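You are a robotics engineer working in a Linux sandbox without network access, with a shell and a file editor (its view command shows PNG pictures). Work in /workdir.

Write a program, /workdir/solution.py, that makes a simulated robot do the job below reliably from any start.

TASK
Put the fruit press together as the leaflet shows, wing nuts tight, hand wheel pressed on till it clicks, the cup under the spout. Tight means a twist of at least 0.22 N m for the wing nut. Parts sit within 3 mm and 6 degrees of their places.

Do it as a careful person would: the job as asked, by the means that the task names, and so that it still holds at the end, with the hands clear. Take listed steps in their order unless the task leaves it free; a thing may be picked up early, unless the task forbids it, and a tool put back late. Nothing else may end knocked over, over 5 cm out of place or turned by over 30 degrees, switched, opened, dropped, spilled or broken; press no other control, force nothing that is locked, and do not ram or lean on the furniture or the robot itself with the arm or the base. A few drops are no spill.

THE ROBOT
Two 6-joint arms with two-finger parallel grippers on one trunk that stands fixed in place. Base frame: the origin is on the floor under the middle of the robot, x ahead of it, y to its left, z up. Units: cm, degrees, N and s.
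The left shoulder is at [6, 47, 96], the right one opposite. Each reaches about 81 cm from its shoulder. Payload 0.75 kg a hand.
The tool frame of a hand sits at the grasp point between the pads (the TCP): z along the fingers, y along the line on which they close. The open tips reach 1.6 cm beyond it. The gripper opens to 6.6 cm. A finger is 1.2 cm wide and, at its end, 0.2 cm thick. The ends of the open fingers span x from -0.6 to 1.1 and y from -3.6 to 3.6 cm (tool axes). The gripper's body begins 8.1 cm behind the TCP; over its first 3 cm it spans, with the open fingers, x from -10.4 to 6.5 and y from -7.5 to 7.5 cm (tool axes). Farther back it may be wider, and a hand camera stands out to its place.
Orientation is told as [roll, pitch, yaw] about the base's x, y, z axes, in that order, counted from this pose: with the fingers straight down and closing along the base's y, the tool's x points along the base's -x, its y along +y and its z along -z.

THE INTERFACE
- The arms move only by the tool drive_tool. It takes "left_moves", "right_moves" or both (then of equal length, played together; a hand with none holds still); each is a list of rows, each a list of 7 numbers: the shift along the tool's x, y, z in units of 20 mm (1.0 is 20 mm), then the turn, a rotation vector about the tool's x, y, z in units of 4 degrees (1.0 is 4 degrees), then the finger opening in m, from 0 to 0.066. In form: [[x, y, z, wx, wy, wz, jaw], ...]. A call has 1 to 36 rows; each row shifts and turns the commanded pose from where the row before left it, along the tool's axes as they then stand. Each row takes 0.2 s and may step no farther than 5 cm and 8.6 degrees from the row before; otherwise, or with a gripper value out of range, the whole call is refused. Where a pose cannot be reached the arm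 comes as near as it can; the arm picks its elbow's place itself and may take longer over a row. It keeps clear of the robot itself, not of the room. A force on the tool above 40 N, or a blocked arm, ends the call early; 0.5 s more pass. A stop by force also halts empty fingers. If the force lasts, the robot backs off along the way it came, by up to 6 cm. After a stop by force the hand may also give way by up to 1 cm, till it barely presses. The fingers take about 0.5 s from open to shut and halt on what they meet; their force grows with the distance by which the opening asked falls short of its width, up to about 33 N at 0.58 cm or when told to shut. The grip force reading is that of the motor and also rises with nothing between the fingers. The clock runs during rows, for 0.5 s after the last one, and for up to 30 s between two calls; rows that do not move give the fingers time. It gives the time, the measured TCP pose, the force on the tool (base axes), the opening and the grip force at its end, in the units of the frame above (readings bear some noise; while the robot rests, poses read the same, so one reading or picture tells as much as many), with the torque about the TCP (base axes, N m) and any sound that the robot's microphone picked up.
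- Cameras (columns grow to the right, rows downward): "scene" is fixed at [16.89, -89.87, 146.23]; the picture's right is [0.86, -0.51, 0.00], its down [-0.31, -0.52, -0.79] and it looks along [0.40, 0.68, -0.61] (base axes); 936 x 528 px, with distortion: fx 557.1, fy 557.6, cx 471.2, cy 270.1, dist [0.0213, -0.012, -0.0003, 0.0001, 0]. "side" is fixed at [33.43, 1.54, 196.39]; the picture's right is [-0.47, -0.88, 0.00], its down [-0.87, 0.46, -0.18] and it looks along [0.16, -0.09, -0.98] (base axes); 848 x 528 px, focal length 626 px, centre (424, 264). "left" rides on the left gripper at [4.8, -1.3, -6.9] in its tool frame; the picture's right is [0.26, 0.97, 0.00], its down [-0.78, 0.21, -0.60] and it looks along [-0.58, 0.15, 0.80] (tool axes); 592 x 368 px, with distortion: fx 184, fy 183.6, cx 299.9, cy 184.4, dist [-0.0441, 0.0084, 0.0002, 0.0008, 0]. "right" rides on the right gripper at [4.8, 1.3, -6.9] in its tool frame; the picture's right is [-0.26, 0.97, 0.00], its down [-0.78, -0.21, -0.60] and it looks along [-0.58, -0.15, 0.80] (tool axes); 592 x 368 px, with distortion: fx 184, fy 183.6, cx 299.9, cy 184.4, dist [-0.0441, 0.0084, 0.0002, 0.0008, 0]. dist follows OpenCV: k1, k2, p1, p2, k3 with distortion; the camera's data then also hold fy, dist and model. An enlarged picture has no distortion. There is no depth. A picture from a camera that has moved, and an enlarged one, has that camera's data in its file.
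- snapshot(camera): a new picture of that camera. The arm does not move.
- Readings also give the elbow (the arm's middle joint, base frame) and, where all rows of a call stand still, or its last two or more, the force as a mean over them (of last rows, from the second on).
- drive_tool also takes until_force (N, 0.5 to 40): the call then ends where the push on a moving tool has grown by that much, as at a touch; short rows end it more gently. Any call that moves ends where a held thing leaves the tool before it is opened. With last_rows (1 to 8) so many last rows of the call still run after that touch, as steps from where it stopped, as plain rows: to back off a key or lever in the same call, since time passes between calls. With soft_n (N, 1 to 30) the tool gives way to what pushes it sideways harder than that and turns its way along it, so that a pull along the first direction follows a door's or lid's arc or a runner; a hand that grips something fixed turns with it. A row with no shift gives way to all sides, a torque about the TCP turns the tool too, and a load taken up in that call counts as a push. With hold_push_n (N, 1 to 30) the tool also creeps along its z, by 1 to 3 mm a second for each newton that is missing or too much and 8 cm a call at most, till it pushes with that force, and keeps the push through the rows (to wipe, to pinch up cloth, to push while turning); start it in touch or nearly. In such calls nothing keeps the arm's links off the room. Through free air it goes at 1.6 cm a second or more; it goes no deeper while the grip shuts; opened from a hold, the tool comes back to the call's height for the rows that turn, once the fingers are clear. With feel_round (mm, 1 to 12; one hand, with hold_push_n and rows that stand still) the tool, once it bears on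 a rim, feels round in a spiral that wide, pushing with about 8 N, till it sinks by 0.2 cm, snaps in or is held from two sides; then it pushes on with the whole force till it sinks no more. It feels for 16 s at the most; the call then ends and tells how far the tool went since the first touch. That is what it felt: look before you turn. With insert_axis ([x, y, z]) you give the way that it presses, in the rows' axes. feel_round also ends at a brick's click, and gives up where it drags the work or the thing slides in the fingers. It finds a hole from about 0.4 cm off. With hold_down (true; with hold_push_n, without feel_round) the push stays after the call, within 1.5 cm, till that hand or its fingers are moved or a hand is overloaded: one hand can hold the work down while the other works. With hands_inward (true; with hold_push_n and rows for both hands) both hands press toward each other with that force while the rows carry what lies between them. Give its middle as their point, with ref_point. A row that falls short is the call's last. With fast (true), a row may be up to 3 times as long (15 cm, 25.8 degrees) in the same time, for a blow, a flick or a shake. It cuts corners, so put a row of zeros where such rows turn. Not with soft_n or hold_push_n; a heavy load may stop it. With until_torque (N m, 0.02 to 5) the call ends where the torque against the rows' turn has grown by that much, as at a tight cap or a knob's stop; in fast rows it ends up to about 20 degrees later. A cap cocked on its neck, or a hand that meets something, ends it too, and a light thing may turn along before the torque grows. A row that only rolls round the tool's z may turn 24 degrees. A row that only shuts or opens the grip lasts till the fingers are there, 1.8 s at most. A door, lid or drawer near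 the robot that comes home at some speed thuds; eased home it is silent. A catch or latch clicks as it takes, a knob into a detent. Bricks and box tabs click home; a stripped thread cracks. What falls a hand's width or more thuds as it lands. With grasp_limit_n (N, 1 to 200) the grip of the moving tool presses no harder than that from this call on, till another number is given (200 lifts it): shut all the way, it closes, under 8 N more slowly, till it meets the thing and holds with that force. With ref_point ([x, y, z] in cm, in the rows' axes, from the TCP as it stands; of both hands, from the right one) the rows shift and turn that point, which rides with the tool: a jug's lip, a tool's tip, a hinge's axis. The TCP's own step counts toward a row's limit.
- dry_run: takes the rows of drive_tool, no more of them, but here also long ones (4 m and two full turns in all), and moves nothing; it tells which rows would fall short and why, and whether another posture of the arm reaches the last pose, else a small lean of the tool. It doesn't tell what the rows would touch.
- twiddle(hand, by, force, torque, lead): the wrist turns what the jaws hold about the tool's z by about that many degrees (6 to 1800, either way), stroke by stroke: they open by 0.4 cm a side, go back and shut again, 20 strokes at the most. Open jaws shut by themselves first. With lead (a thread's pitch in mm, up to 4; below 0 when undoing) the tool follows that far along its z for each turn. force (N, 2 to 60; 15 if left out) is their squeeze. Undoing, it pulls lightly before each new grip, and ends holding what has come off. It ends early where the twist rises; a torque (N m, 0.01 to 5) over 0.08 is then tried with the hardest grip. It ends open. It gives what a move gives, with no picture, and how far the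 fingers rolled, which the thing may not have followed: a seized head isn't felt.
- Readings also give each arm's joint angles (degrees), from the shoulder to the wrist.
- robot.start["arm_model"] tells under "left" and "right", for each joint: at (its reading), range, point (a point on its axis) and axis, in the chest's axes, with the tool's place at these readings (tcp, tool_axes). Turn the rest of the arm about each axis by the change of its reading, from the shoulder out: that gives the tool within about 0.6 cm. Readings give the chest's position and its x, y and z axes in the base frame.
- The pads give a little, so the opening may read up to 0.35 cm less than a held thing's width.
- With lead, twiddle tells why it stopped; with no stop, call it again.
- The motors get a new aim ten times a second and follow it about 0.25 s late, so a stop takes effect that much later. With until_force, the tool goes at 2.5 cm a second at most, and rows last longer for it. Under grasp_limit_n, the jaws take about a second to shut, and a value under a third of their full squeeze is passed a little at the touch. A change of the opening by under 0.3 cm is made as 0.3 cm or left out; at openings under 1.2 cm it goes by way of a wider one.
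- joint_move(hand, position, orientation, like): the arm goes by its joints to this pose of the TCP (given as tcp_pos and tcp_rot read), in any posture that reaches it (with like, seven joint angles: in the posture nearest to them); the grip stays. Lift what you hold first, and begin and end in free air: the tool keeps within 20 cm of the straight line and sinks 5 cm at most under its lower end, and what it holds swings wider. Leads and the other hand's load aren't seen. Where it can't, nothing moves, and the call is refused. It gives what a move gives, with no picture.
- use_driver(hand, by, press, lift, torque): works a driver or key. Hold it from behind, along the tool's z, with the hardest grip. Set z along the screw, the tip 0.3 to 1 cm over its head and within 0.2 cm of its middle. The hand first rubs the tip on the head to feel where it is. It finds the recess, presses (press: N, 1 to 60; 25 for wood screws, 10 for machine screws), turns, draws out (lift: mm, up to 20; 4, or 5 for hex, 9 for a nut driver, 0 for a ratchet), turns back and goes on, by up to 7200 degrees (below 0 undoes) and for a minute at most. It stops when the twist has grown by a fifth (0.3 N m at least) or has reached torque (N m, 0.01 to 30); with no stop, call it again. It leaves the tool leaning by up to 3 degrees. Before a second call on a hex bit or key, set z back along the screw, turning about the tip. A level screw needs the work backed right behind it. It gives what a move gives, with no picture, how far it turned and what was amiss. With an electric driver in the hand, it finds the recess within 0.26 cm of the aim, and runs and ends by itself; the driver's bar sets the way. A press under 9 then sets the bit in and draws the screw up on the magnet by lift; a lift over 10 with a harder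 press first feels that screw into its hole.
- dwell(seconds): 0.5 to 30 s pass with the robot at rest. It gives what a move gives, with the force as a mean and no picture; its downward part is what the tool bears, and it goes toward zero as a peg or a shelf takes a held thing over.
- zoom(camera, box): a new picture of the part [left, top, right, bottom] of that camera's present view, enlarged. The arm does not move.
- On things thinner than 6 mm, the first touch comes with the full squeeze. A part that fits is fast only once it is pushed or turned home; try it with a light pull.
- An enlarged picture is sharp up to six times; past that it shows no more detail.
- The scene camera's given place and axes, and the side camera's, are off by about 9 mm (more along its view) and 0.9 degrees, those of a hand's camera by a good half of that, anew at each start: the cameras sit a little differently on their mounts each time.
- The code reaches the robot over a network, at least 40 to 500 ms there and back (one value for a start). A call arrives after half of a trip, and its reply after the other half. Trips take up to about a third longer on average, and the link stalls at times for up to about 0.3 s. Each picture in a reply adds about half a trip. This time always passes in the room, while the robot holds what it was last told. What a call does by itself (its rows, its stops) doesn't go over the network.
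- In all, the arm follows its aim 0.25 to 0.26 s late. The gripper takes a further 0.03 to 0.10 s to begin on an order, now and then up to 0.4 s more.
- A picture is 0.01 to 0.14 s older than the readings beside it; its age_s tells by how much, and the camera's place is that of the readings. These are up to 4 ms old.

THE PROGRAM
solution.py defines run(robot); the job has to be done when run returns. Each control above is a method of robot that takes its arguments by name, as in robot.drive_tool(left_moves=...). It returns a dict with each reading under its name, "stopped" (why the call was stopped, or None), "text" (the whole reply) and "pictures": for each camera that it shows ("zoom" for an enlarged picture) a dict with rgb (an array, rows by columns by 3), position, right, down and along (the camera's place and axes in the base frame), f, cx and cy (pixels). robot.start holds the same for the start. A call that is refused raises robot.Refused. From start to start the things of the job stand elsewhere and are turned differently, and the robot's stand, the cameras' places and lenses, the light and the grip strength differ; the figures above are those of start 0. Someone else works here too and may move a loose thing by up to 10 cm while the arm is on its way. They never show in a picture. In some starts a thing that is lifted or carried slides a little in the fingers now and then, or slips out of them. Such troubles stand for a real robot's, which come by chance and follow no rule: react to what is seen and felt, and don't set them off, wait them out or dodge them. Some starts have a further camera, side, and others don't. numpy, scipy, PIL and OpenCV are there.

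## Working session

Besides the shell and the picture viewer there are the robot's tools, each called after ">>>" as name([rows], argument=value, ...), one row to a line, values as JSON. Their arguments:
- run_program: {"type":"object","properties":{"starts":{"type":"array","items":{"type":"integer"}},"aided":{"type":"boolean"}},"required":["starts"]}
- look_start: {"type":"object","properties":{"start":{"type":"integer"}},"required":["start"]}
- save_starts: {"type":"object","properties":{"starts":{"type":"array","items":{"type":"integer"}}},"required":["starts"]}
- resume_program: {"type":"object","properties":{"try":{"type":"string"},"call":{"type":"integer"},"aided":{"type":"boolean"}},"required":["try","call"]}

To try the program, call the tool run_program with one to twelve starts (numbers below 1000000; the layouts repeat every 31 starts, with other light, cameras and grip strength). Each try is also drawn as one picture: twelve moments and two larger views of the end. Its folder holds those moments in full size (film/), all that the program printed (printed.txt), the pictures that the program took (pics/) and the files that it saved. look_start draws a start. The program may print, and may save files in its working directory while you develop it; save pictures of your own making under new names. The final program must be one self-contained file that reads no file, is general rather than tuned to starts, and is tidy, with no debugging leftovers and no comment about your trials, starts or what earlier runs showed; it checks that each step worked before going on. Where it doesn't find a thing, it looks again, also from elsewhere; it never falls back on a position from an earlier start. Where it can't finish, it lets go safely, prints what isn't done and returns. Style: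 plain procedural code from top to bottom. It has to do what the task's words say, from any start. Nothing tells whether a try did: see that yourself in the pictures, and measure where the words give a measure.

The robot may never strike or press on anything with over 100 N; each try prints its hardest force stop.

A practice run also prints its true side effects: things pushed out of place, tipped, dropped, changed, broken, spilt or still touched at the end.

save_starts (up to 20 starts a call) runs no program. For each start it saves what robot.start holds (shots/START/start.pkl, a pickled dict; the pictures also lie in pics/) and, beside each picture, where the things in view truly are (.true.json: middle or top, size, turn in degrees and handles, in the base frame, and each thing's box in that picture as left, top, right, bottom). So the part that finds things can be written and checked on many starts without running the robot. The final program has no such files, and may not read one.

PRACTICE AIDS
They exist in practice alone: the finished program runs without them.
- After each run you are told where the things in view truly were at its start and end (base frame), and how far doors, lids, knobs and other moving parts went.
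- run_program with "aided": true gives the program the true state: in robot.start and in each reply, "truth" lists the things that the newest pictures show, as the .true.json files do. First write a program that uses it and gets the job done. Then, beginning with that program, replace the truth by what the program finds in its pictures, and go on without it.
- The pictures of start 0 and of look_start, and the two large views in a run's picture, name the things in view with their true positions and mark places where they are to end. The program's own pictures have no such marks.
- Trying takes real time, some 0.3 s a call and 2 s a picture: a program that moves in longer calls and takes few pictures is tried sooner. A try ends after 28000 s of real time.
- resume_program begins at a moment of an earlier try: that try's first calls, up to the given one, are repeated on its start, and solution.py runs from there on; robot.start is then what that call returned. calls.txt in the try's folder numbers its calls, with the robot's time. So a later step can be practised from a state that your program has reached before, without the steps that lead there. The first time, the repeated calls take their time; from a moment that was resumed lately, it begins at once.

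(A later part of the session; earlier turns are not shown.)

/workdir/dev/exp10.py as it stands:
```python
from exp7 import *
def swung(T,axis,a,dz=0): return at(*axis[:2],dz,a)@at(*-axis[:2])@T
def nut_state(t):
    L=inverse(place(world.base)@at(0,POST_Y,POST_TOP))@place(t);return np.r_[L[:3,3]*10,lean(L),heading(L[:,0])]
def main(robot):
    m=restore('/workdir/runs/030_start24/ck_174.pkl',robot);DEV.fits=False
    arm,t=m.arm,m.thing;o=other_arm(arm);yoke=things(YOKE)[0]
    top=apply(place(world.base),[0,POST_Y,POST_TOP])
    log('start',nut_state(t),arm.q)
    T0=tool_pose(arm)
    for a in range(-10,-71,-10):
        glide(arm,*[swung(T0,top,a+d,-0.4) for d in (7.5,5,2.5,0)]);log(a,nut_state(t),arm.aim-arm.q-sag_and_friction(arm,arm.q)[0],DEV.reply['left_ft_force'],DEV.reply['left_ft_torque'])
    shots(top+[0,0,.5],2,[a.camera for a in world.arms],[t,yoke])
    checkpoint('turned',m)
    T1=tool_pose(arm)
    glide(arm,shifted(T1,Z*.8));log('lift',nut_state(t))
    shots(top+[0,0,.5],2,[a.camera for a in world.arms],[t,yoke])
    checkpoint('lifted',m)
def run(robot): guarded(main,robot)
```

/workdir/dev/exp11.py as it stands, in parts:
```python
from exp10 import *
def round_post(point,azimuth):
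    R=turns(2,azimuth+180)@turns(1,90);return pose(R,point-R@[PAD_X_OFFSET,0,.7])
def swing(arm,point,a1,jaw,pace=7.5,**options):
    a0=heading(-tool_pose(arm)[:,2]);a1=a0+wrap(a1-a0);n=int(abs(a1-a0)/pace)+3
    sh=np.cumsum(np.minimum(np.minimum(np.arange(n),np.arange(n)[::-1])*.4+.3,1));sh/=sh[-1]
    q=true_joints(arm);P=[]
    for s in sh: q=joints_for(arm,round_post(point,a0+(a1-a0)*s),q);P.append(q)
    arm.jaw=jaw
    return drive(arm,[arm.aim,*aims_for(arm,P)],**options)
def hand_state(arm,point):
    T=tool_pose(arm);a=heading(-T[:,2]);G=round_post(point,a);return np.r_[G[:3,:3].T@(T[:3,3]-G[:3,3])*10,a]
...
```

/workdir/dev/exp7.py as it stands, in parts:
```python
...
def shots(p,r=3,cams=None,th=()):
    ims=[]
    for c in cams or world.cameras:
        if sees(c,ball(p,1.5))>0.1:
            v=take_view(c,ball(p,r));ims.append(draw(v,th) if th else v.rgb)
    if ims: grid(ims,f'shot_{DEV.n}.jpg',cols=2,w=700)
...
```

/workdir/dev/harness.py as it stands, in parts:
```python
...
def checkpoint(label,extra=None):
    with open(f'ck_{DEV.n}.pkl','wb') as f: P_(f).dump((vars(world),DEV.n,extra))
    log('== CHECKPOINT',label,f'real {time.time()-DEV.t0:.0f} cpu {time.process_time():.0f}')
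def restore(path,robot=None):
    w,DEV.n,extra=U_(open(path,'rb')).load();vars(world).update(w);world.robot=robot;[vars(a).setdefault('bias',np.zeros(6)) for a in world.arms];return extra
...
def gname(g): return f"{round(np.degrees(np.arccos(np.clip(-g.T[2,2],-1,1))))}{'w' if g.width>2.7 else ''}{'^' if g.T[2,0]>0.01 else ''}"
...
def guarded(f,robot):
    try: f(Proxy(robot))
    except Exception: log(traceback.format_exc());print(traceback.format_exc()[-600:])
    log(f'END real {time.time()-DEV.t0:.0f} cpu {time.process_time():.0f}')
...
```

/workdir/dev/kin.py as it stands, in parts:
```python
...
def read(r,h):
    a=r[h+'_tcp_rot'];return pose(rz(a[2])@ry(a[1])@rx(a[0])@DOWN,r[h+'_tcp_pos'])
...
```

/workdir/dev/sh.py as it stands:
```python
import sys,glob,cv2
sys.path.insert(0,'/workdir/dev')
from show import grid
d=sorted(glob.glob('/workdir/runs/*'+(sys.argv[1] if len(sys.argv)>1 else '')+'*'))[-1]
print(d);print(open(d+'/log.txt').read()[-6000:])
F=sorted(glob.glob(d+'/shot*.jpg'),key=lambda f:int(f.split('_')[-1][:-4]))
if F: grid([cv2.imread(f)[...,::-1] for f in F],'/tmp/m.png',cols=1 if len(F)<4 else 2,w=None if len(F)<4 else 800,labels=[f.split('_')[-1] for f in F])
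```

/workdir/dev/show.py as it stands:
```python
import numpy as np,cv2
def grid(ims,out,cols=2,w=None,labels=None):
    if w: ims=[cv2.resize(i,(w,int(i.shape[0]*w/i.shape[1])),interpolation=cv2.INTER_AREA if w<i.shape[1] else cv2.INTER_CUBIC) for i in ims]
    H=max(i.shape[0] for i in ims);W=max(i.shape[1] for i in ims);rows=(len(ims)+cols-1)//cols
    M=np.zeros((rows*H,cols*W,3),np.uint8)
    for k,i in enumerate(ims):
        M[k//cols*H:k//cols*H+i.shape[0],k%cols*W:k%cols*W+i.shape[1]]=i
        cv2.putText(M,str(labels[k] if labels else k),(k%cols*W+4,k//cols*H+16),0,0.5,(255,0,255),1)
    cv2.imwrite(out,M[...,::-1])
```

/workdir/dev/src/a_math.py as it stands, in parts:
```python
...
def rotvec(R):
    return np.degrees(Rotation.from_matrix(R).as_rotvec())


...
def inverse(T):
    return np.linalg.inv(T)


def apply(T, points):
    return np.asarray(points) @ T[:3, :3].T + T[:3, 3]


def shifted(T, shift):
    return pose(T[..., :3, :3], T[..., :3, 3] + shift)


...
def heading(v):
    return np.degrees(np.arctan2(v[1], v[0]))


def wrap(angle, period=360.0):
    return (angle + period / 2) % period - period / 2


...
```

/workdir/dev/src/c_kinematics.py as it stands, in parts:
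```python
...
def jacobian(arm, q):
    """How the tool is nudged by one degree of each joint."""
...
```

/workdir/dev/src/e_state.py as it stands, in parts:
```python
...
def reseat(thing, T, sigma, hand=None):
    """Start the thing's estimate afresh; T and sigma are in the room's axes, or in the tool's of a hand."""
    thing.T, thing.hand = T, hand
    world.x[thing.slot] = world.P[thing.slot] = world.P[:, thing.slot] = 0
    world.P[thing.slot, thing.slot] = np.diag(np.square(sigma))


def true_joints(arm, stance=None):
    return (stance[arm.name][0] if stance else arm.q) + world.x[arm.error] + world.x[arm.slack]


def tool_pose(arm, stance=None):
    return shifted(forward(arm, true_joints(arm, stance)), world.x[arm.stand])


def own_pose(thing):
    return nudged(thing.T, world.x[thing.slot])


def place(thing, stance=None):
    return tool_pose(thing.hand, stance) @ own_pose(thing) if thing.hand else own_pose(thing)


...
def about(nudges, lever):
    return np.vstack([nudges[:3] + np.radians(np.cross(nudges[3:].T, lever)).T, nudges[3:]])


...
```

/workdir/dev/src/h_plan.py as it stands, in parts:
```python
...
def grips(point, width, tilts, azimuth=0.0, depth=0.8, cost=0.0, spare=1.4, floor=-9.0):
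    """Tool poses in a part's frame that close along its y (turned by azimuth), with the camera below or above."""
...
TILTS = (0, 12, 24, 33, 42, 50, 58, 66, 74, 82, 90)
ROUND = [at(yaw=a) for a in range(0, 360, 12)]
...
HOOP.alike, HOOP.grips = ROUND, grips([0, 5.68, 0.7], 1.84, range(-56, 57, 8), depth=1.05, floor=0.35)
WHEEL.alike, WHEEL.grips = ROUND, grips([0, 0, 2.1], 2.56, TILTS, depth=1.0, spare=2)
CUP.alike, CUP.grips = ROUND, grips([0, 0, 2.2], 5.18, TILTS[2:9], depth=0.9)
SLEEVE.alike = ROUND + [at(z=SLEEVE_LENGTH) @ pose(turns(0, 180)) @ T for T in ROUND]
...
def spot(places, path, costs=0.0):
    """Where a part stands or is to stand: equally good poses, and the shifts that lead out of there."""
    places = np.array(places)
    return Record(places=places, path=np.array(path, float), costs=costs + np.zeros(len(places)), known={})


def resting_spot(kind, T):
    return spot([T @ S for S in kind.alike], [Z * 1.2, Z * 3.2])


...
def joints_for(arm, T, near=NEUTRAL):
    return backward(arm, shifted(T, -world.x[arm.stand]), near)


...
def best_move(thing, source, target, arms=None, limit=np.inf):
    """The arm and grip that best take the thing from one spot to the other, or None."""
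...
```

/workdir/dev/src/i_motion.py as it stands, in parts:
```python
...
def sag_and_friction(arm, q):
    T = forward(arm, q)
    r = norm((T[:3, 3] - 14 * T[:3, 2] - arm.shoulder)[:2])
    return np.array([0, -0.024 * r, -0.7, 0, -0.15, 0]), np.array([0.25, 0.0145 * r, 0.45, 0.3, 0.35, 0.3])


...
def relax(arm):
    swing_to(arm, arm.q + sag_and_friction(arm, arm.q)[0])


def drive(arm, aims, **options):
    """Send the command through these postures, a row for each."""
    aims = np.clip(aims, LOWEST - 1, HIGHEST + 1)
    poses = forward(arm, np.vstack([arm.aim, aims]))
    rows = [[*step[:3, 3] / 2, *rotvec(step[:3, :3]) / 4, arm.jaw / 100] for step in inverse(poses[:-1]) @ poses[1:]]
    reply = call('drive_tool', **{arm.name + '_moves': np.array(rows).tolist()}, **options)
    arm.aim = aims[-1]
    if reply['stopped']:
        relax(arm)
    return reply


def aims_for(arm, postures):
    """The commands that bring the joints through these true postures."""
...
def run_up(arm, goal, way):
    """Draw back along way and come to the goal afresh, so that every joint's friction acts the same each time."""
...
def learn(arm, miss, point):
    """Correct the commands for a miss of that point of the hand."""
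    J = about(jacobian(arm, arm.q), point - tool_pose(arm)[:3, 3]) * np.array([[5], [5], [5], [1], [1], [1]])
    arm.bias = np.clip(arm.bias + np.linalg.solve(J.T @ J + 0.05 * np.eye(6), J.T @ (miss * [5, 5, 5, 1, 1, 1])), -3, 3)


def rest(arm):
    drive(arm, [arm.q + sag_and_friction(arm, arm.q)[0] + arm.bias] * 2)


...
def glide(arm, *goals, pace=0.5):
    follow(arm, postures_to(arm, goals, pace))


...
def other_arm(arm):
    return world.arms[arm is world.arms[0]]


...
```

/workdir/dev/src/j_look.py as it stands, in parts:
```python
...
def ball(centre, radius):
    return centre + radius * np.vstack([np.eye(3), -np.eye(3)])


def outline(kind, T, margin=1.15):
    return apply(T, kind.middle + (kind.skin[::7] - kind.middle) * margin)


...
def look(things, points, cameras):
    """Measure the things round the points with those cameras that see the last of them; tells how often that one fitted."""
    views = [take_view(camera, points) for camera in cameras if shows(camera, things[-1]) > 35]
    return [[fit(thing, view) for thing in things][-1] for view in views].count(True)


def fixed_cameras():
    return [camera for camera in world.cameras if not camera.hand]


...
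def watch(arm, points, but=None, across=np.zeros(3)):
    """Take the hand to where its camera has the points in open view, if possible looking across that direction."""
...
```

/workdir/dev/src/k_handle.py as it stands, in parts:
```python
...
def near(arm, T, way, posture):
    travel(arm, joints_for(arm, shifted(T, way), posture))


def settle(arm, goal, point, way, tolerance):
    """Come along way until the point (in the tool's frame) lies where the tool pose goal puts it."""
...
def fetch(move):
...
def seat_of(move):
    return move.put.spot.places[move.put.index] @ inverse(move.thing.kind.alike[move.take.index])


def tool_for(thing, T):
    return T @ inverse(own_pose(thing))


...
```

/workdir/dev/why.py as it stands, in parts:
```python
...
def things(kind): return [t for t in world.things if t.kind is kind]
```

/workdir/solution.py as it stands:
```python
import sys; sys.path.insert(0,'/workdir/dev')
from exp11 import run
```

View /tmp/m.png

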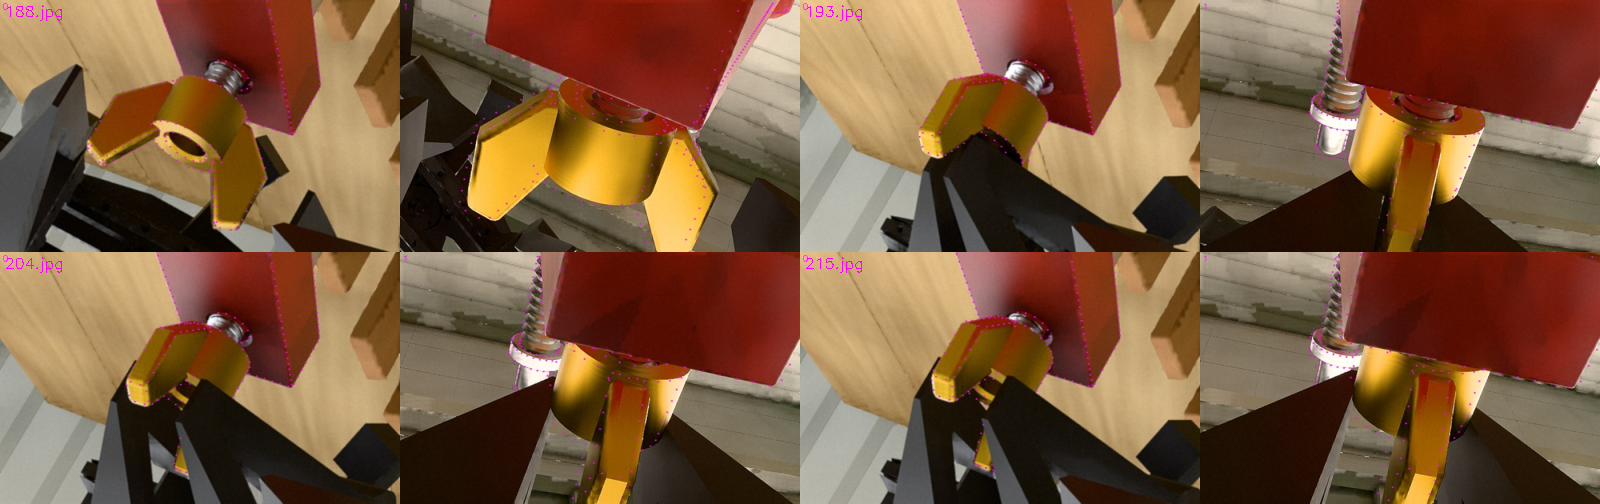

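```bash
cd /workdir; cat > dev/exp12.py <<'E'
from exp11 import *
def leads(arm): return arm.aim-arm.q-sag_and_friction(arm,arm.q)[0]
def main(robot):
    m,z=restore('/workdir/runs/032_start24/ck_215.pkl',robot);DEV.fits=False
    arm,t=m.arm,m.thing;o=other_arm(arm);yoke=things(YOKE)[0]
    top=apply(place(world.base),[0,POST_Y,POST_TOP]);mid=heading(arm.shoulder-top)
    z=place(t)[2,3]
    def see():
        world.P[t.slot,t.slot]+=np.diag([0,0,.1,0,0,8])**2
        look([yoke,t],ball(top,3),[o.camera]);log('nut',nut_state(t),'above beam',place(t)[2,3]-place(yoke)[2,3]-BEAM_TOP);shots(top+[0,0,.5],2,[o.camera],[t,yoke])
    for k in range(30):
        point=np.r_[top[:2],z+1.7];a=mid+45
        swing(arm,point,a,5.2);b=hand_state(arm,point)
        learn(arm,.5*gap(tool_pose(arm),round_post(point,a)),point)
        slow=z-place(yoke)[2,3]-BEAM_TOP<.12
        if slow: checkpoint('before',(m,z))
        r=swing(arm,point,mid-45,0,2.8 if slow else 7.5,until_torque=.15 if slow else .3);log(k,b,arm.opening,hand_state(arm,point),r['left_ft_torque'],r['t'])
        turned=a-hand_state(arm,point)[3];z-=.125*turned/360
        reseat(t,at(*top[:2],z,heading(place(t)[:,0])-turned),[.05,.05,.1,.5,.5,5])
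        if k%8==7 or r['stopped']: see();z=place(t)[2,3]
        if r['stopped']: break
    checkpoint('turned',(m,z))
def run(robot): guarded(main,robot)
E
sed -i 's/exp11/exp12/' solution.py
```

```text
(no output)
```

>>> resume_program(try="032_start24", call=215, aided=true)

```text
start 24: the program ran to its end; ended at 574 s after 33 calls; force stops 0; side effects: fp nut0 is still touched; picture: runs/033_start24/film.png
truly, at the start (base frame, cm): oak stave middle [46.8, 39.7, 79.3], turned -73.0 degrees; oak stave middle [48.3, 34.7, 79.3], turned -73.0 degrees; oak stave middle [49.9, 29.7, 79.3], turned -73.0 degrees; oak stave middle [51.4, 24.8, 79.3], turned -73.0 degrees; oak stave middle [52.9, 19.8, 79.3], turned -73.0 degrees; oak stave middle [42.9, -15.0, 79.3], turned -92.0 degrees; oak stave middle [42.7, -20.1, 79.3], turned -92.0 degrees; oak stave middle [42.5, -25.3, 79.3], turned -92.0 degrees; oak stave middle [42.3, -30.5, 79.3], turned -92.0 degrees; oak stave middle [42.1, -35.7, 79.3], turned -92.0 degrees; post sleeve middle [30.8, 30.0, 77.0], turned 165.0 degrees; post sleeve middle [29.5, 10.4, 77.0], turned -160.0 degrees; strainer disc middle [36.3, 45.8, 75.5], turned 2.0 degrees; basket hoop middle [56.7, -22.2, 74.7], turned -113.0 degrees; press yoke middle [67.0, 37.6, 79.3], turned -68.0 degrees; enamel juice cup middle [33.4, 22.0, 75.9], turned 28.0 degrees
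truly, at the end (base frame, cm): oak stave middle [46.8, 39.7, 79.3], turned -73.0 degrees; oak stave middle [48.3, 34.7, 79.3], turned -73.0 degrees; oak stave middle [49.9, 29.7, 79.3], turned -73.0 degrees; oak stave middle [51.4, 24.8, 79.3], turned -73.0 degrees; oak stave middle [52.9, 19.8, 79.3], turned -73.0 degrees; oak stave middle [42.9, -15.0, 79.3], turned -92.0 degrees; oak stave middle [42.7, -20.1, 79.3], turned -92.0 degrees; oak stave middle [42.5, -25.3, 79.3], turned -92.0 degrees; oak stave middle [42.3, -30.5, 79.3], turned -92.0 degrees; oak stave middle [42.1, -35.7, 79.3], turned -92.0 degrees; post sleeve middle [50.0, 9.7, 88.8], turned 111.0 degrees; post sleeve middle [50.0, -9.8, 88.8], turned 177.0 degrees; strainer disc middle [36.3, 45.8, 75.5], turned 2.0 degrees; basket hoop middle [56.7, -22.2, 74.7], turned -113.0 degrees; press yoke middle [50.0, 0.1, 94.9], turned -90.0 degrees; enamel juice cup middle [33.4, 22.0, 75.9], turned 28.0 degrees
hand=arm.name, position=T[:3, 3].tolist(), orientation=angles.tolist(),
                 like=np.insert(aim * arm.mirror, 2, 0).tolist())
  File "/workdir/dev/src/i_motion.py", line 11, in call
    reply = getattr(world.robot, control)(**arguments)
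  File "/workdir/dev/harness.py", line 28, in f
    try: r=getattr(s._r,k)(**a)
           ~~~~~~~~~~~~~~~^^^^^
           ~~~~~~~~~~~~^^
Refused: it found no way there; nothing moved
```

```bash
cd /workdir; python3 dev/sh.py
```

```text
/workdir/runs/033_start24
[217] 0 [   0.02    1.42   -0.69 -174.26] 3.48 [ 0.36 -0.18  0.16 95.26] [-0.06, 0.1, 0.19] 433.4
[219] 1 [   0.42    0.04   -0.06 -174.84] 0.37 [-0.87  0.41  0.64 95.42] [0.0, 0.01, 0.16] 441.9
[221] 2 [  -0.      0.49    0.47 -174.72] 3.48 [ 0.31  0.05  1.24 95.48] [0.04, 0.23, 0.2] 450.2
[223] 3 [   0.19   -0.3     0.16 -174.93] 0.37 [-0.85  0.38  0.38 95.11] [0.07, 0.06, 0.19] 458.8
[225] 4 [  -0.01   -0.02    0.56 -174.47] 3.48 [ 0.37  0.18  1.4  95.48] [-0.01, 0.01, 0.23] 468.8
[227] 5 [  -0.64    0.04   -0.04 -175.07] 0.37 [-1.19  0.49  0.91 95.09] [0.02, -0.01, 0.2] 476.8
[229] 6 [  -0.03   -0.07    0.12 -174.78] 3.48 [ 0.68  0.06  0.99 95.44] [-0.03, 0.29, 0.14] 485.8
[231] 7 [  -0.29    0.25    0.7  -174.6 ] 0.37 [-0.95  0.42  1.09 95.14] [0.04, 0.03, 0.16] 494.4
[232] nut [ -0.15  -0.12  -6.9    0.07 -82.34] above beam 0.23
[235] 8 [  -0.53   -0.01   -0.14 -174.84] 3.48 [-0.04  0.09  0.68 95.16] [0.01, 0.29, 0.18] 503.7
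[237] 9 [  -0.63   -0.36    0.91 -174.72] 0.37 [-1.25  0.32  0.63 95.15] [0.15, 0.06, 0.14] 512.9
[239] 10 [  -0.63    0.17    0.23 -174.38] 3.48 [ 0.23  0.04  0.83 95.15] [0.12, 0.1, 0.19] 522.3
[241] 11 [  -0.67    0.4     0.46 -174.47] 0.15 [-1.25 -0.21 -1.17 94.91] [0.06, 0.0, 0.12] 531.6
[242] == CHECKPOINT before real 224 cpu 1
[243] 12 [  -0.7     0.24    0.12 -174.6 ] 3.48 [ 0.31  0.11  0.65 95.19] [-0.06, -0.03, 0.19] 549.8
[244] == CHECKPOINT before real 246 cpu 1
[245] 13 [  -0.51   -0.04    0.33 -174.91] 1.44 [ 0.28  0.4   1.17 95.31] [-0.1, 0.08, 0.2] 567.4
[246] == CHECKPOINT before real 268 cpu 1
[247] TEXT drive_tool stopped in row 3 (left hand): the torque grew by the amount asked; the commanded pose is now the measured one stopped in row 3 (left hand): the torque grew by the amount asked; the commanded pose is now the measured one
[247] REFUSED joint_move it found no way there; nothing moved
[247] Traceback (most recent call last):
  File "/workdir/dev/harness.py", line 66, in guarded
    try: f(Proxy(robot))
         ~^^^^^^^^^^^^^^
  File "/workdir/dev/exp12.py", line 17, in main
    r=swing(arm,point,mid-45,0,2.8 if slow else 7.5,until_torque=.15 if slow else .3);log(k,b,arm.opening,hand_state(arm,point),r['left_ft_torque'],r['t'])
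  File "/workdir/dev/exp11.py", line 10, in swing
    return drive(arm,[arm.aim,*aims_for(arm,P)],**options)
  File "/workdir/dev/src/i_motion.py", line 50, in drive
    relax(arm)
    ~~~~~^^^^^
  File "/workdir/dev/src/i_motion.py", line 39, in relax
    swing_to(arm, arm.q + sag_and_friction(arm, arm.q)[0])
    ~~~~~~~~^^^^^^^^^^^^^^^^^^^^^^^^^^^^^^^^^^^^^^^^^^^^^^
  File "/workdir/dev/src/i_motion.py", line 30, in swing_to
    reply = call('joint_move', hand=arm.name, position=T[:3, 3].tolist(), orientation=angles.tolist(),
                 like=np.insert(aim * arm.mirror, 2, 0).tolist())
  File "/workdir/dev/src/i_motion.py", line 11, in call
    reply = getattr(world.robot, control)(**arguments)
  File "/workdir/dev/harness.py", line 28, in f
    try: r=getattr(s._r,k)(**a)
           ~~~~~~~~~~~~~~~^^^^^
           ~~~~~~~~~~~~^^
Refused: it found no way there; nothing moved

[247] END real 271 cpu 1
```

```bash
cd /workdir; cat > dev/exp13.py <<'E'
from exp12 import *
KP=np.array([43,265,227,10.4,37,10.4])
def wrench(arm,tau,point):
    J=about(jacobian(arm,arm.q),point-tool_pose(arm)[:3,3]);J=np.vstack([np.degrees(J[:3])/100,J[3:]]);return np.linalg.solve(J.T,tau)
def main(robot):
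    m,z=restore('/workdir/runs/033_start24/ck_246.pkl',robot);DEV.fits=False
    arm,t=m.arm,m.thing;o=other_arm(arm);yoke=things(YOKE)[0]
    top=apply(place(world.base),[0,POST_Y,POST_TOP]);mid=heading(arm.shoulder-top)
    point=np.r_[top[:2],z+1.7]
    arm.jaw=0;drive(arm,[arm.aim]*2)
    q=true_joints(arm);a0=heading(-tool_pose(arm)[:,2]);P=[]
    for k in range(1,31): q=joints_for(arm,round_post(point,a0-3*k),q);P.append(q)
    A=aims_for(arm,P);last=None
    for k,aim in enumerate(A):
        r=drive(arm,[aim]);tau=np.radians(leads(arm)-arm.bias)*KP
        log(3*k+3,arm.opening,hand_state(arm,point)[:3],'turned',wrap(a0-hand_state(arm,point)[3]),r['left_ft_force'],r['left_ft_torque'],leads(arm)-arm.bias,wrench(arm,tau,point)[5])
        if k%4==3:
            world.P[t.slot,t.slot]+=np.diag([0,0,.05,0,0,8])**2
            look([yoke,t],ball(top,3),[o.camera]);log('nut',nut_state(t),'above beam',place(t)[2,3]-place(yoke)[2,3]-BEAM_TOP)
        if abs(r['left_ft_torque'][2])>1.6 or r['stopped']: break
    shots(top+[0,0,.5],2,[o.camera,arm.camera],[t,yoke])
def run(robot): guarded(main,robot)
E
sed -i 's/exp12/exp13/' solution.py
```

```text
(no output)
```

>>> resume_program(try="033_start24", call=246, aided=true)

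```text
start 24: the program ran to its end; ended at 608 s after 37 calls; force stops 0; side effects: fp nut0 is still touched; picture: runs/034_start24/film.png
truly, at the start (base frame, cm): oak stave middle [46.8, 39.7, 79.3], turned -73.0 degrees; oak stave middle [48.3, 34.7, 79.3], turned -73.0 degrees; oak stave middle [49.9, 29.7, 79.3], turned -73.0 degrees; oak stave middle [51.4, 24.8, 79.3], turned -73.0 degrees; oak stave middle [52.9, 19.8, 79.3], turned -73.0 degrees; oak stave middle [42.9, -15.0, 79.3], turned -92.0 degrees; oak stave middle [42.7, -20.1, 79.3], turned -92.0 degrees; oak stave middle [42.5, -25.3, 79.3], turned -92.0 degrees; oak stave middle [42.3, -30.5, 79.3], turned -92.0 degrees; oak stave middle [42.1, -35.7, 79.3], turned -92.0 degrees; post sleeve middle [30.8, 30.0, 77.0], turned 165.0 degrees; post sleeve middle [29.5, 10.4, 77.0], turned -160.0 degrees; strainer disc middle [36.3, 45.8, 75.5], turned 2.0 degrees; basket hoop middle [56.7, -22.2, 74.7], turned -113.0 degrees; press yoke middle [67.0, 37.6, 79.3], turned -68.0 degrees; enamel juice cup middle [33.4, 22.0, 75.9], turned 28.0 degrees
truly, at the end (base frame, cm): oak stave middle [46.8, 39.7, 79.3], turned -73.0 degrees; oak stave middle [48.3, 34.7, 79.3], turned -73.0 degrees; oak stave middle [49.9, 29.7, 79.3], turned -73.0 degrees; oak stave middle [51.4, 24.8, 79.3], turned -73.0 degrees; oak stave middle [52.9, 19.8, 79.3], turned -73.0 degrees; oak stave middle [42.9, -15.0, 79.3], turned -92.0 degrees; oak stave middle [42.7, -20.1, 79.3], turned -92.0 degrees; oak stave middle [42.5, -25.3, 79.3], turned -92.0 degrees; oak stave middle [42.3, -30.5, 79.3], turned -92.0 degrees; oak stave middle [42.1, -35.7, 79.3], turned -92.0 degrees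; post sleeve middle [50.0, 9.7, 88.8], turned 111.0 degrees; post sleeve middle [50.0, -9.8, 88.8], turned 177.0 degrees; strainer disc middle [36.3, 45.8, 75.5], turned 2.0 degrees; basket hoop middle [56.7, -22.2, 74.7], turned -113.0 degrees; press yoke middle [50.0, 0.1, 94.9], turned -90.0 degrees; enamel juice cup middle [33.4, 22.0, 75.9], turned 28.0 degrees
```

```bash
cd /workdir; python3 dev/sh.py
```

```text
/workdir/runs/034_start24
[248] 3 3.48 [ 0.71 -1.5  -0.1 ] turned 2.96 [2.6, -4.7, -2.7] [0.19, -0.09, 0.16] [ 0.36 -0.96  0.84  0.49  0.38 -0.56] -5.27
[249] 6 3.48 [ 0.46 -1.45  0.04] turned 6.1 [3.1, -5.5, -3.3] [0.09, -0.12, 0.11] [ 0.32 -0.85  0.71  0.35  0.25 -0.44] -4.21
[250] 9 3.48 [ 0.68 -1.53  0.11] turned 9.35 [2.0, -5.5, -3.7] [0.13, -0.16, 0.12] [ 0.26 -0.75  0.53  0.09  0.04 -0.16] -3.01
[251] 12 3.48 [ 0.64 -1.52  0.08] turned 12.04 [2.0, -5.4, -2.6] [-0.07, -0.12, 0.12] [ 0.36 -0.78  0.73  0.59  0.1  -0.49] -3.7
[251] nut [-0.05 -0.05 -8.78  0.05 96.72] above beam 0.05
[252] 15 3.48 [ 0.52 -1.56  0.04] turned 15.2 [2.3, -3.8, -1.9] [0.02, 0.09, 0.13] [ 0.33 -0.72  0.61  0.35  0.05 -0.34] -2.9
[253] 18 3.48 [ 0.78 -1.43  0.17] turned 18.19 [1.4, -4.1, -1.8] [-0.02, 0.08, 0.12] [ 0.31 -0.76  0.61  0.29  0.11 -0.28] -2.73
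[254] 21 3.48 [ 0.85 -1.47  0.21] turned 21.03 [1.9, -4.1, -2.2] [0.05, 0.06, 0.11] [ 0.39 -0.83  0.7   0.49  0.24 -0.4 ] -2.92
[255] 24 3.48 [ 0.77 -1.5   0.27] turned 24.03 [0.6, -2.7, -2.9] [0.0, 0.01, 0.11] [ 0.4  -0.83  0.69  0.49  0.28 -0.36] -2.64
[255] nut [-0.05 -0.05 -8.78  0.05 96.72] above beam 0.05
[256] 27 3.48 [ 0.79 -1.37  0.37] turned 27.24 [1.1, -2.3, -2.6] [0.05, -0.01, 0.13] [ 0.29 -0.8   0.59  0.09  0.24 -0.1 ] -1.91
[257] 30 3.48 [ 0.83 -1.23  0.56] turned 30.11 [0.1, -1.5, -2.8] [-0.05, -0.14, 0.1] [ 0.33 -0.74  0.66  0.37  0.03 -0.37] -1.83
[258] 33 3.48 [ 0.92 -1.32  0.61] turned 33.26 [0.4, -1.7, -2.3] [0.11, -0.04, 0.13] [ 0.28 -0.77  0.62  0.08  0.1  -0.09] -1.37
[259] 36 3.48 [ 1.   -1.24  0.55] turned 36.02 [0.0, -1.0, -2.5] [-0.13, -0.09, 0.2] [ 0.4  -0.84  0.65  0.48  0.3  -0.34] -1.44
[260] nut [-0.1  -0.1  -8.84  0.11 84.67] above beam 0.04
[261] 39 3.48 [ 0.85 -1.06  0.64] turned 38.97 [2.8, -2.7, -1.6] [0.11, 0.0, 0.27] [ 0.41 -0.76  0.65  0.58  0.12 -0.41] -1.15
[262] 42 3.48 [ 0.99 -1.16  0.85] turned 42.05 [4.1, -4.5, -4.1] [-0.21, -0.05, 0.32] [ 0.39 -0.83  0.68  0.43  0.22 -0.17] -0.78
[263] 45 3.48 [ 1.1  -0.88  0.68] turned 45.24 [4.4, -4.3, -2.9] [0.02, 0.13, 0.4] [ 0.25 -0.76  0.62 -0.    0.11 -0.1 ] -0.2
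[264] 48 3.48 [ 1.19 -0.89  0.54] turned 48.19 [0.9, -2.1, -2.9] [-0.04, -0.08, 0.45] [ 0.29 -0.53  0.2   0.09 -0.3  -0.17] -0.1
[265] nut [-0.1  -0.09 -8.84  0.12 84.68] above beam 0.04
[266] 51 3.48 [ 0.94 -0.97  0.04] turned 50.93 [-2.4, -0.1, -1.2] [0.08, 0.17, 0.47] [ 0.44  0.22 -0.49  0.55 -0.84 -0.49] -0.8
[267] 54 3.48 [ 1.21 -0.88  0.37] turned 54.05 [-6.0, 2.8, 2.1] [0.03, 0.12, 0.42] [ 0.37  0.42 -0.4   0.41 -0.2  -0.51] -0.87
[268] 57 3.48 [ 1.04 -0.7   0.34] turned 57.25 [-5.3, 3.1, 2.1] [0.13, 0.07, 0.3] [ 0.24  0.52 -0.35 -0.05 -0.42  0.06] -0.76
[269] 60 3.4 [ 1.   -1.05  0.52] turned 60.29 [-1.0, -1.5, 0.3] [-0.07, 0.01, 0.23] [ 0.28  0.53 -0.33 -0.06 -0.44 -0.14] -0.98
[270] nut [-0.08 -0.12 -8.86  0.12 84.68] above beam 0.04
[271] 63 3.4 [ 0.91 -1.02  0.61] turned 62.99 [-1.3, -0.9, 1.3] [-0.1, -0.03, 0.13] [ 0.43  0.56 -0.43  0.49 -0.47 -0.37] -1.59
[272] 66 3.37 [ 0.98 -0.94  0.41] turned 66.2 [-2.0, 0.0, 0.8] [0.06, 0.07, 0.16] [ 0.31  0.55 -0.39  0.1  -0.4  -0.51] -1.56
[273] 69 3.29 [ 0.84 -1.09  0.78] turned 68.96 [-2.4, -0.2, 1.6] [0.08, 0.02, 0.12] [ 0.46  0.67 -0.47  0.43 -0.69 -0.55] -2.24
[274] 72 3.22 [ 0.81 -0.95  0.88] turned 72.42 [-1.3, -1.3, 0.1] [0.01, 0.1, 0.0] [ 0.27  0.56 -0.18 -0.32 -0.5  -0.09] -1.27
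[275] nut [-0.07 -0.12 -8.88  0.12 84.68] above beam 0.04
[276] 75 3.18 [ 0.87 -0.89  0.72] turned 75.06 [-2.4, -1.2, 1.3] [0.02, -0.02, -0.01] [ 0.39  0.71 -0.43  0.14 -0.71 -0.25] -2.47
[277] 78 3.11 [ 0.84 -1.02  0.39] turned 78.35 [-0.8, -0.2, 1.9] [0.11, -0.06, -0.04] [ 0.27  0.69 -0.34 -0.29 -0.54 -0.27] -2.2
[278] 81 3.0 [ 0.68 -1.    0.14] turned 81.16 [-1.7, -0.9, 1.0] [0.11, -0.01, -0.11] [ 0.3   0.66 -0.52  0.2  -0.29 -0.6 ] -2.93
[279] TEXT drive_tool stopped in row 1 (left hand): the held thing left the tool; the commanded pose is now the measured one stopped in row 1 (left hand): the held thing left the tool; the commanded pose is now the measured one
[280] 84 0.15 [-1.32 -0.08 -2.36] turned 84.51 [-2.6, 1.1, -0.4] [0.07, 0.0, 0.12] [-0.02  0.06 -0.13 -0.52 -0.11  0.13] -0.42
[281] nut [ -0.13  -0.2   -8.48   0.15 100.68] above beam 0.08
[283] END real 240 cpu 2
```

```bash
cd /workdir; sed -i 's/def round_post(point,azimuth):/def round_post(point,azimuth):/; s/return pose(R,point-R@\[PAD_X_OFFSET,0,.7\])/return pose(R,point-R@[PAD_X_OFFSET,0,DEV.depth])/' dev/exp11.py; sed -i 's/^from exp10 import \*/from exp10 import *\nDEV.depth=.7/' dev/exp11.py
cat > dev/exp14.py <<'E'
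from exp13 import *
def main(robot):
    m,z=restore('/workdir/runs/033_start24/ck_246.pkl',robot);DEV.fits=False
    arm,t=m.arm,m.thing;o=other_arm(arm);yoke=things(YOKE)[0]
    top=apply(place(world.base),[0,POST_Y,POST_TOP]);mid=heading(arm.shoulder-top)
    point=np.r_[top[:2],z+1.7]
    def st(l,r): log(l,arm.opening,r['left_finger_force'],hand_state(arm,point),r['left_ft_force'],r['left_ft_torque'],leads(arm)-arm.bias)
    def see():
        world.P[t.slot,t.slot]+=np.diag([0,0,.05,0,0,10])**2;DEV.fits=True
        look([yoke,t],ball(top,3),[o.camera]+fixed_cameras());DEV.fits=False;log('nut',nut_state(t),'above beam',place(t)[2,3]-place(yoke)[2,3]-BEAM_TOP)
    st('tip',swing(arm,point,mid+45-40,0))
    reseat(t,at(*top[:2],z,heading(place(t)[:,0])-40),[.05,.05,.1,.5,.5,5])
    DEV.depth=-.4
    st('back',swing(arm,point,200,5.2));see()
    for f in (8,16,24,200):
        arm.jaw=0;st(f'squeeze {f}',drive(arm,[arm.aim]*6,grasp_limit_n=f))
    checkpoint('squeezed',(m,z))
    q=true_joints(arm);a0=heading(-tool_pose(arm)[:,2]);P=[]
    for k in range(1,13): q=joints_for(arm,round_post(point,200-4*k),q);P.append(q)
    for k,aim in enumerate(aims_for(arm,P)):
        r=drive(arm,[aim]);st(4*k+4,r)
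        if abs(r['left_ft_torque'][2])>2 or r['stopped']: break
    st('open',swing(arm,point,180,5.2));see()
    shots(top+[0,0,.5],2,[o.camera,arm.camera],[t,yoke])
def run(robot): guarded(main,robot)
E
sed -i 's/exp13/exp14/' solution.py
```

```text
(no output)
```

>>> resume_program(try="033_start24", call=246, aided=true)

```text
start 24: the program ran to its end; ended at 606 s after 25 calls; force stops 0; side effects: none; picture: runs/035_start24/film.png
truly, at the start (base frame, cm): oak stave middle [46.8, 39.7, 79.3], turned -73.0 degrees; oak stave middle [48.3, 34.7, 79.3], turned -73.0 degrees; oak stave middle [49.9, 29.7, 79.3], turned -73.0 degrees; oak stave middle [51.4, 24.8, 79.3], turned -73.0 degrees; oak stave middle [52.9, 19.8, 79.3], turned -73.0 degrees; oak stave middle [42.9, -15.0, 79.3], turned -92.0 degrees; oak stave middle [42.7, -20.1, 79.3], turned -92.0 degrees; oak stave middle [42.5, -25.3, 79.3], turned -92.0 degrees; oak stave middle [42.3, -30.5, 79.3], turned -92.0 degrees; oak stave middle [42.1, -35.7, 79.3], turned -92.0 degrees; post sleeve middle [30.8, 30.0, 77.0], turned 165.0 degrees; post sleeve middle [29.5, 10.4, 77.0], turned -160.0 degrees; strainer disc middle [36.3, 45.8, 75.5], turned 2.0 degrees; basket hoop middle [56.7, -22.2, 74.7], turned -113.0 degrees; press yoke middle [67.0, 37.6, 79.3], turned -68.0 degrees; enamel juice cup middle [33.4, 22.0, 75.9], turned 28.0 degrees
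truly, at the end (base frame, cm): oak stave middle [46.8, 39.7, 79.3], turned -73.0 degrees; oak stave middle [48.3, 34.7, 79.3], turned -73.0 degrees; oak stave middle [49.9, 29.7, 79.3], turned -73.0 degrees; oak stave middle [51.4, 24.8, 79.3], turned -73.0 degrees; oak stave middle [52.9, 19.8, 79.3], turned -73.0 degrees; oak stave middle [42.9, -15.0, 79.3], turned -92.0 degrees; oak stave middle [42.7, -20.1, 79.3], turned -92.0 degrees; oak stave middle [42.5, -25.3, 79.3], turned -92.0 degrees; oak stave middle [42.3, -30.5, 79.3], turned -92.0 degrees; oak stave middle [42.1, -35.7, 79.3], turned -92.0 degrees; post sleeve middle [50.0, 9.7, 88.8], turned 111.0 degrees; post sleeve middle [50.0, -9.8, 88.8], turned 177.0 degrees; strainer disc middle [36.3, 45.8, 75.5], turned 2.0 degrees; basket hoop middle [56.7, -22.2, 74.7], turned -113.0 degrees; press yoke middle [49.9, 0.1, 94.9], turned -90.0 degrees; enamel juice cup middle [33.4, 22.0, 75.9], turned 28.0 degrees
```

```bash
cd /workdir; python3 dev/sh.py
```

```text
/workdir/runs/035_start24
[247] tip 3.48 33.2 [  0.91  -1.13   0.57 145.06] [2.5, -4.3, -3.8] [-0.15, 0.01, 0.31] [ 0.28 -0.62  0.59  0.11 -0.24 -0.13]
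[248] back 5.18 0.0 [   0.63    1.75    0.22 -159.64] [-5.3, 8.8, 1.2] [-0.25, -0.19, -0.44] [-0.28  0.79 -0.61 -0.11 -0.08  0.7 ]
[250]   fit scene f3504 yoke 350 q0.88 s0.9 [-0.    0.    0.01 -0.01  0.01 -0.  ]
[250]   fit scene f3504 nut 98 q0.72 s0.5 [ 0.01 -0.01 -0.03  0.14  0.15 -2.57]
[250]   fit side f4108 yoke 92 q0.98 s0.4 [-0.  0. -0. -0. -0.  0.]
[250]   fit side f4108 nut 136 q0.86 s0.9 [-0.01  0.01 -0.01 -0.08 -0.26 -0.63]
[250] nut [-0.02  0.03 -9.12  0.11 53.52] above beam 0.01
[251] squeeze 8 1.92 7.6 [   1.27    0.54    0.31 -159.53] [-3.9, 7.5, 0.8] [-0.38, -0.08, -0.36] [-0.26  0.48 -0.06  0.07 -0.05  0.67]
[252] squeeze 16 1.81 14.9 [   1.26    0.54    0.37 -159.51] [-1.0, 4.8, 1.0] [-0.28, -0.01, 0.0] [-0.27  0.46 -0.03  0.06 -0.01  0.68]
[253] squeeze 24 1.55 19.1 [   1.16    0.67    0.53 -159.49] [-1.7, 3.8, 0.5] [-0.22, -0.04, 0.17] [-0.29  0.47 -0.04  0.05 -0.01  0.68]
[254] squeeze 200 1.48 32.8 [   1.25    0.55    0.51 -159.47] [-2.1, 4.4, 1.0] [-0.38, 0.05, -0.02] [-0.28  0.44  0.02  0.1  -0.01  0.7 ]
[254] == CHECKPOINT squeezed real 25 cpu 1
[255] 4 1.48 32.7 [   1.4     0.39    0.55 -163.6 ] [2.5, -7.4, -4.0] [0.0, -0.17, 0.76] [ 0.22 -0.98  0.81  0.75  0.48 -0.07]
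[256] 8 1.48 33.3 [   1.36    0.41    0.64 -167.51] [3.2, -7.5, -3.7] [0.01, -0.17, 0.88] [ 0.23 -0.92  0.89  1.03  0.37 -0.32]
[257] 12 1.48 33.1 [   1.4     0.53    0.65 -171.67] [3.1, -7.1, -2.8] [-0.2, 0.2, 1.02] [ 0.21 -0.97  0.7   0.58  0.49  0.48]
[258] 16 1.52 32.8 [   1.4     0.44    0.78 -175.49] [3.0, -6.8, -4.1] [-0.09, 0.0, 1.11] [ 0.24 -0.99  0.9   0.93  0.48 -0.16]
[259] 20 1.55 32.9 [   1.52    0.48    0.94 -179.38] [1.9, -6.9, -3.6] [0.0, -0.14, 1.2] [ 0.27 -0.99  0.99  1.2   0.39 -0.39]
[260] 24 1.59 32.5 [  1.43   0.55   1.17 176.68] [2.2, -6.1, -2.4] [-0.08, 0.12, 1.28] [ 0.27 -1.05  1.03  1.18  0.49 -0.37]
[261] 28 1.81 33.0 [  1.54   0.68   1.82 172.28] [6.4, -9.7, -3.6] [-0.14, 0.02, 1.25] [ 0.1  -1.05  0.85  0.48  0.36  0.21]
[262] 32 2.0 33.2 [  1.4    0.64   2.54 168.34] [9.1, -11.1, -3.6] [-0.12, -0.07, 1.32] [ 0.08 -1.08  1.05  0.63  0.2  -0.17]
[263] 36 2.07 33.2 [  1.39   0.39   3.16 164.12] [12.1, -14.4, -0.4] [-0.17, -0.1, 1.17] [ 0.   -1.07  1.13  0.4  -0.1   0.08]
[264] 40 2.22 33.4 [  1.28   0.35   3.38 160.34] [12.9, -13.5, 0.0] [-0.13, -0.09, 1.18] [ 0.12 -1.18  1.3   0.72  0.06 -0.22]
[265] 44 2.37 32.8 [  1.22   0.24   3.15 156.09] [14.8, -15.0, -0.4] [-0.17, -0.11, 1.03] [ 0.08 -1.06  1.18  0.41 -0.18 -0.18]
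[266] 48 2.52 32.6 [  1.19   0.06   2.79 152.44] [11.6, -11.5, -0.4] [-0.17, 0.0, 1.08] [ 0.32 -1.15  1.22  1.02  0.15 -0.42]
[267] open 5.22 0.1 [  0.38  -1.03  -0.88 179.76] [-2.6, 5.4, 1.7] [0.0, 0.02, -0.08] [-0.14  0.76 -0.54 -0.32 -0.53  0.11]
[269]   fit scene f3504 yoke 350 q0.86 s0.3 [ 0.   -0.    0.   -0.   -0.01 -0.  ]
[269]   fit scene f3504 nut 116 q0.54 s1.3 [  0.01  -0.03  -0.01   0.1    0.04 -12.5 ]
[269]   fit side f4089 yoke 111 q0.95 s0.4 [ 0.    0.   -0.01  0.    0.01  0.  ]
[269]   fit side f4089 nut 135 q0.44 s0.3 [-0.    0.    0.   -0.05 -0.04 -0.29]
[269] nut [-0.03  0.04 -9.25  0.19 41.01] above beam -0.0
[271] END real 57 cpu 2
```

```bash
cd /workdir
python3 - <<'E'
import cv2,numpy as np
a=cv2.imread('runs/001_start0/pics/005_zoom.png');print(a.shape)
b=cv2.resize(a[220:400,380:620],None,fx=3.3,fy=3.3,interpolation=cv2.INTER_CUBIC)
c=cv2.resize(a[340:520,40:280],None,fx=3.3,fy=3.3,interpolation=cv2.INTER_CUBIC)
cv2.imwrite('/tmp/m.png',np.hstack([b,c]))
E
```

```text
(528, 848, 3)
```

View /tmp/m.png

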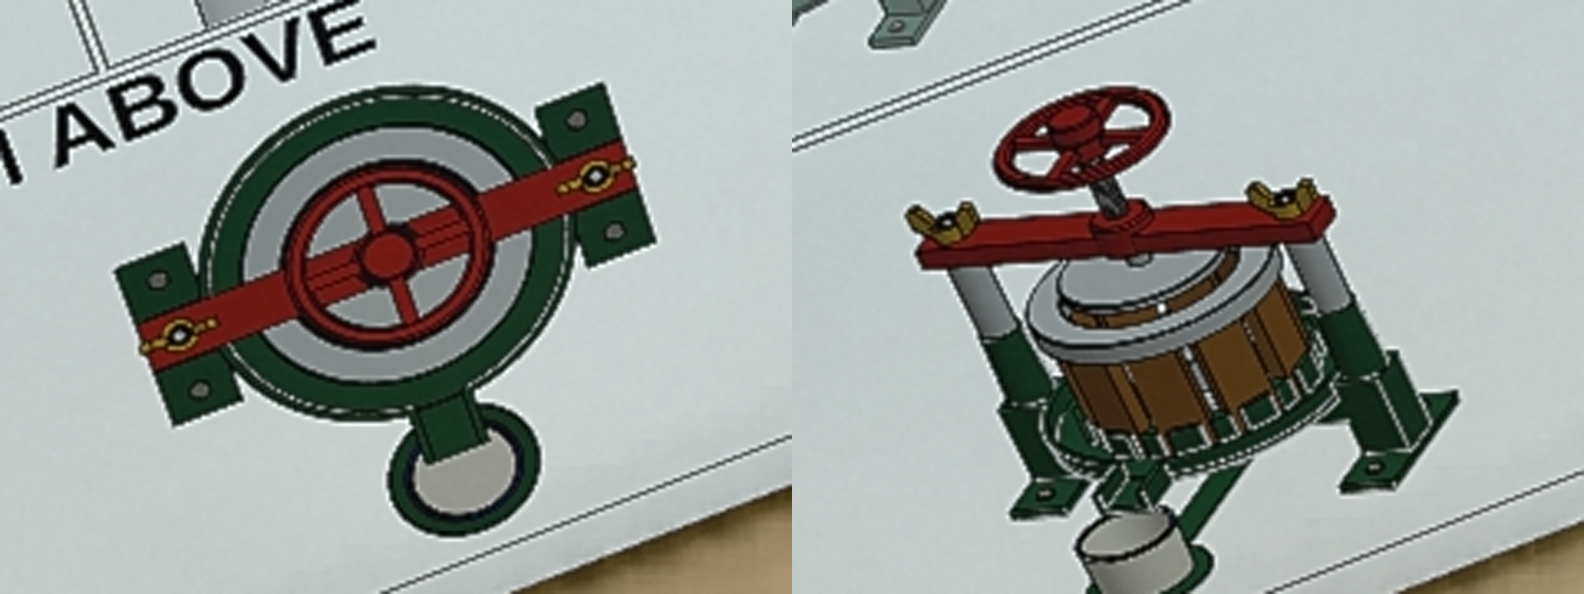

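```bash
cd /workdir; python3 - <<'E'
f='dev/src/h_plan.py';s=open(f).read()
s=s.replace("WHEEL.alike, WHEEL.grips = ROUND, grips([0, 0, 2.1], 2.56, TILTS, depth=1.0, spare=2)\n","WHEEL.alike = [at(yaw=a) for a in range(0, 360, 90)]\nWHEEL.grips = [g for a in range(0, 90, 10) for g in grips([0, 0, 2.1], 2.56, TILTS[:8], a, 1.0, spare=2)]\n")
open(f,'w').write(s)
f='dev/src/i_motion.py';s=open(f).read()
s=s.replace("""    arm.aim = aims[-1]
    if reply['stopped']:
        relax(arm)
    return reply""","""    arm.aim = arm.q if reply['stopped'] else aims[-1]
    return reply""")
open(f,'w').write(s)
E
cat > dev/exp15.py <<'E'
from exp13 import *
def main(robot):
    restore('/workdir/runs/027_start24/ck_134.pkl',robot);DEV.fits=False
    t=things(WHEEL)[0];yoke=things(YOKE)[0]
    tg=spot([place(world.base)@at(0,0,24.9,a) for a in range(0,360,90)],[Z*1.5,Z*3])
    m=best_move(t,resting_spot(WHEEL,place(t)),tg);arm=m.arm;log(arm.name,gname(m.grip),m.cost,m.take.q,m.put.q)
    fetch(m);log('held',m.arm.opening,gap(inverse(m.thing.kind.alike[m.take.index]@m.grip.T),own_pose(t)))
    o=other_arm(arm);top=apply(place(yoke),[0,0,PIN_TOP])
    watch(o,ball(top,2),across=Z)
    DEV.fits=True;look([world.base,yoke],ball(top,12),[o.camera])
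    rel=inverse(place(yoke))@seat_of(m);rel[:3,3]=[0,0,PIN_FOOT];seat=lambda up=0: shifted(place(yoke)@rel,Z*up)
    err=lambda: apply(inverse(seat()),place(t)[:3,3])*10
    foot=lambda: own_pose(t)[:3,3];entry=1.3
    near(arm,tool_for(t,seat()),Z*(entry+1.5),m.put.q)
    pts=lambda: np.vstack([outline(t.kind,place(t)),ball(seat(entry)[:3,3],4)])
    look([world.base,yoke,t],pts(),[arm.camera]);log('far',err())
    glide(arm,tool_for(t,seat(entry+1.5)));settle(arm,tool_for(t,seat(entry+.6)),foot(),Z*.8,.3);rest(arm)
    look([world.base,yoke,t],pts(),world.cameras);log('looked',err());DEV.fits=False
    shots(top,4,None,[t,yoke])
    settle(arm,tool_for(t,seat(entry+.4)),foot(),Z*.8,.15);log('settled',err(),arm.bias)
    for k in range(5):
        run_up(arm,tool_for(t,seat(entry-.6)),Z*1.2);e=err();log('peck',e)
        if e[2]<10*entry-2.5: break
        miss=gap(place(t),seat());miss[2:]=0;learn(arm,.8*miss,place(t)[:3,3])
    glide(arm,tool_for(t,seat(-0.4)));log('down',err(),rotvec(seat()[:3,:3].T@place(t)[:3,:3]),DEV.reply[arm.name+'_ft_force'])
    shots(top,4,None,[t,yoke])
    checkpoint('on',m)
def run(robot): guarded(main,robot)
E
sed -i 's/exp14/exp15/' solution.py
```

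```text
(no output)
```

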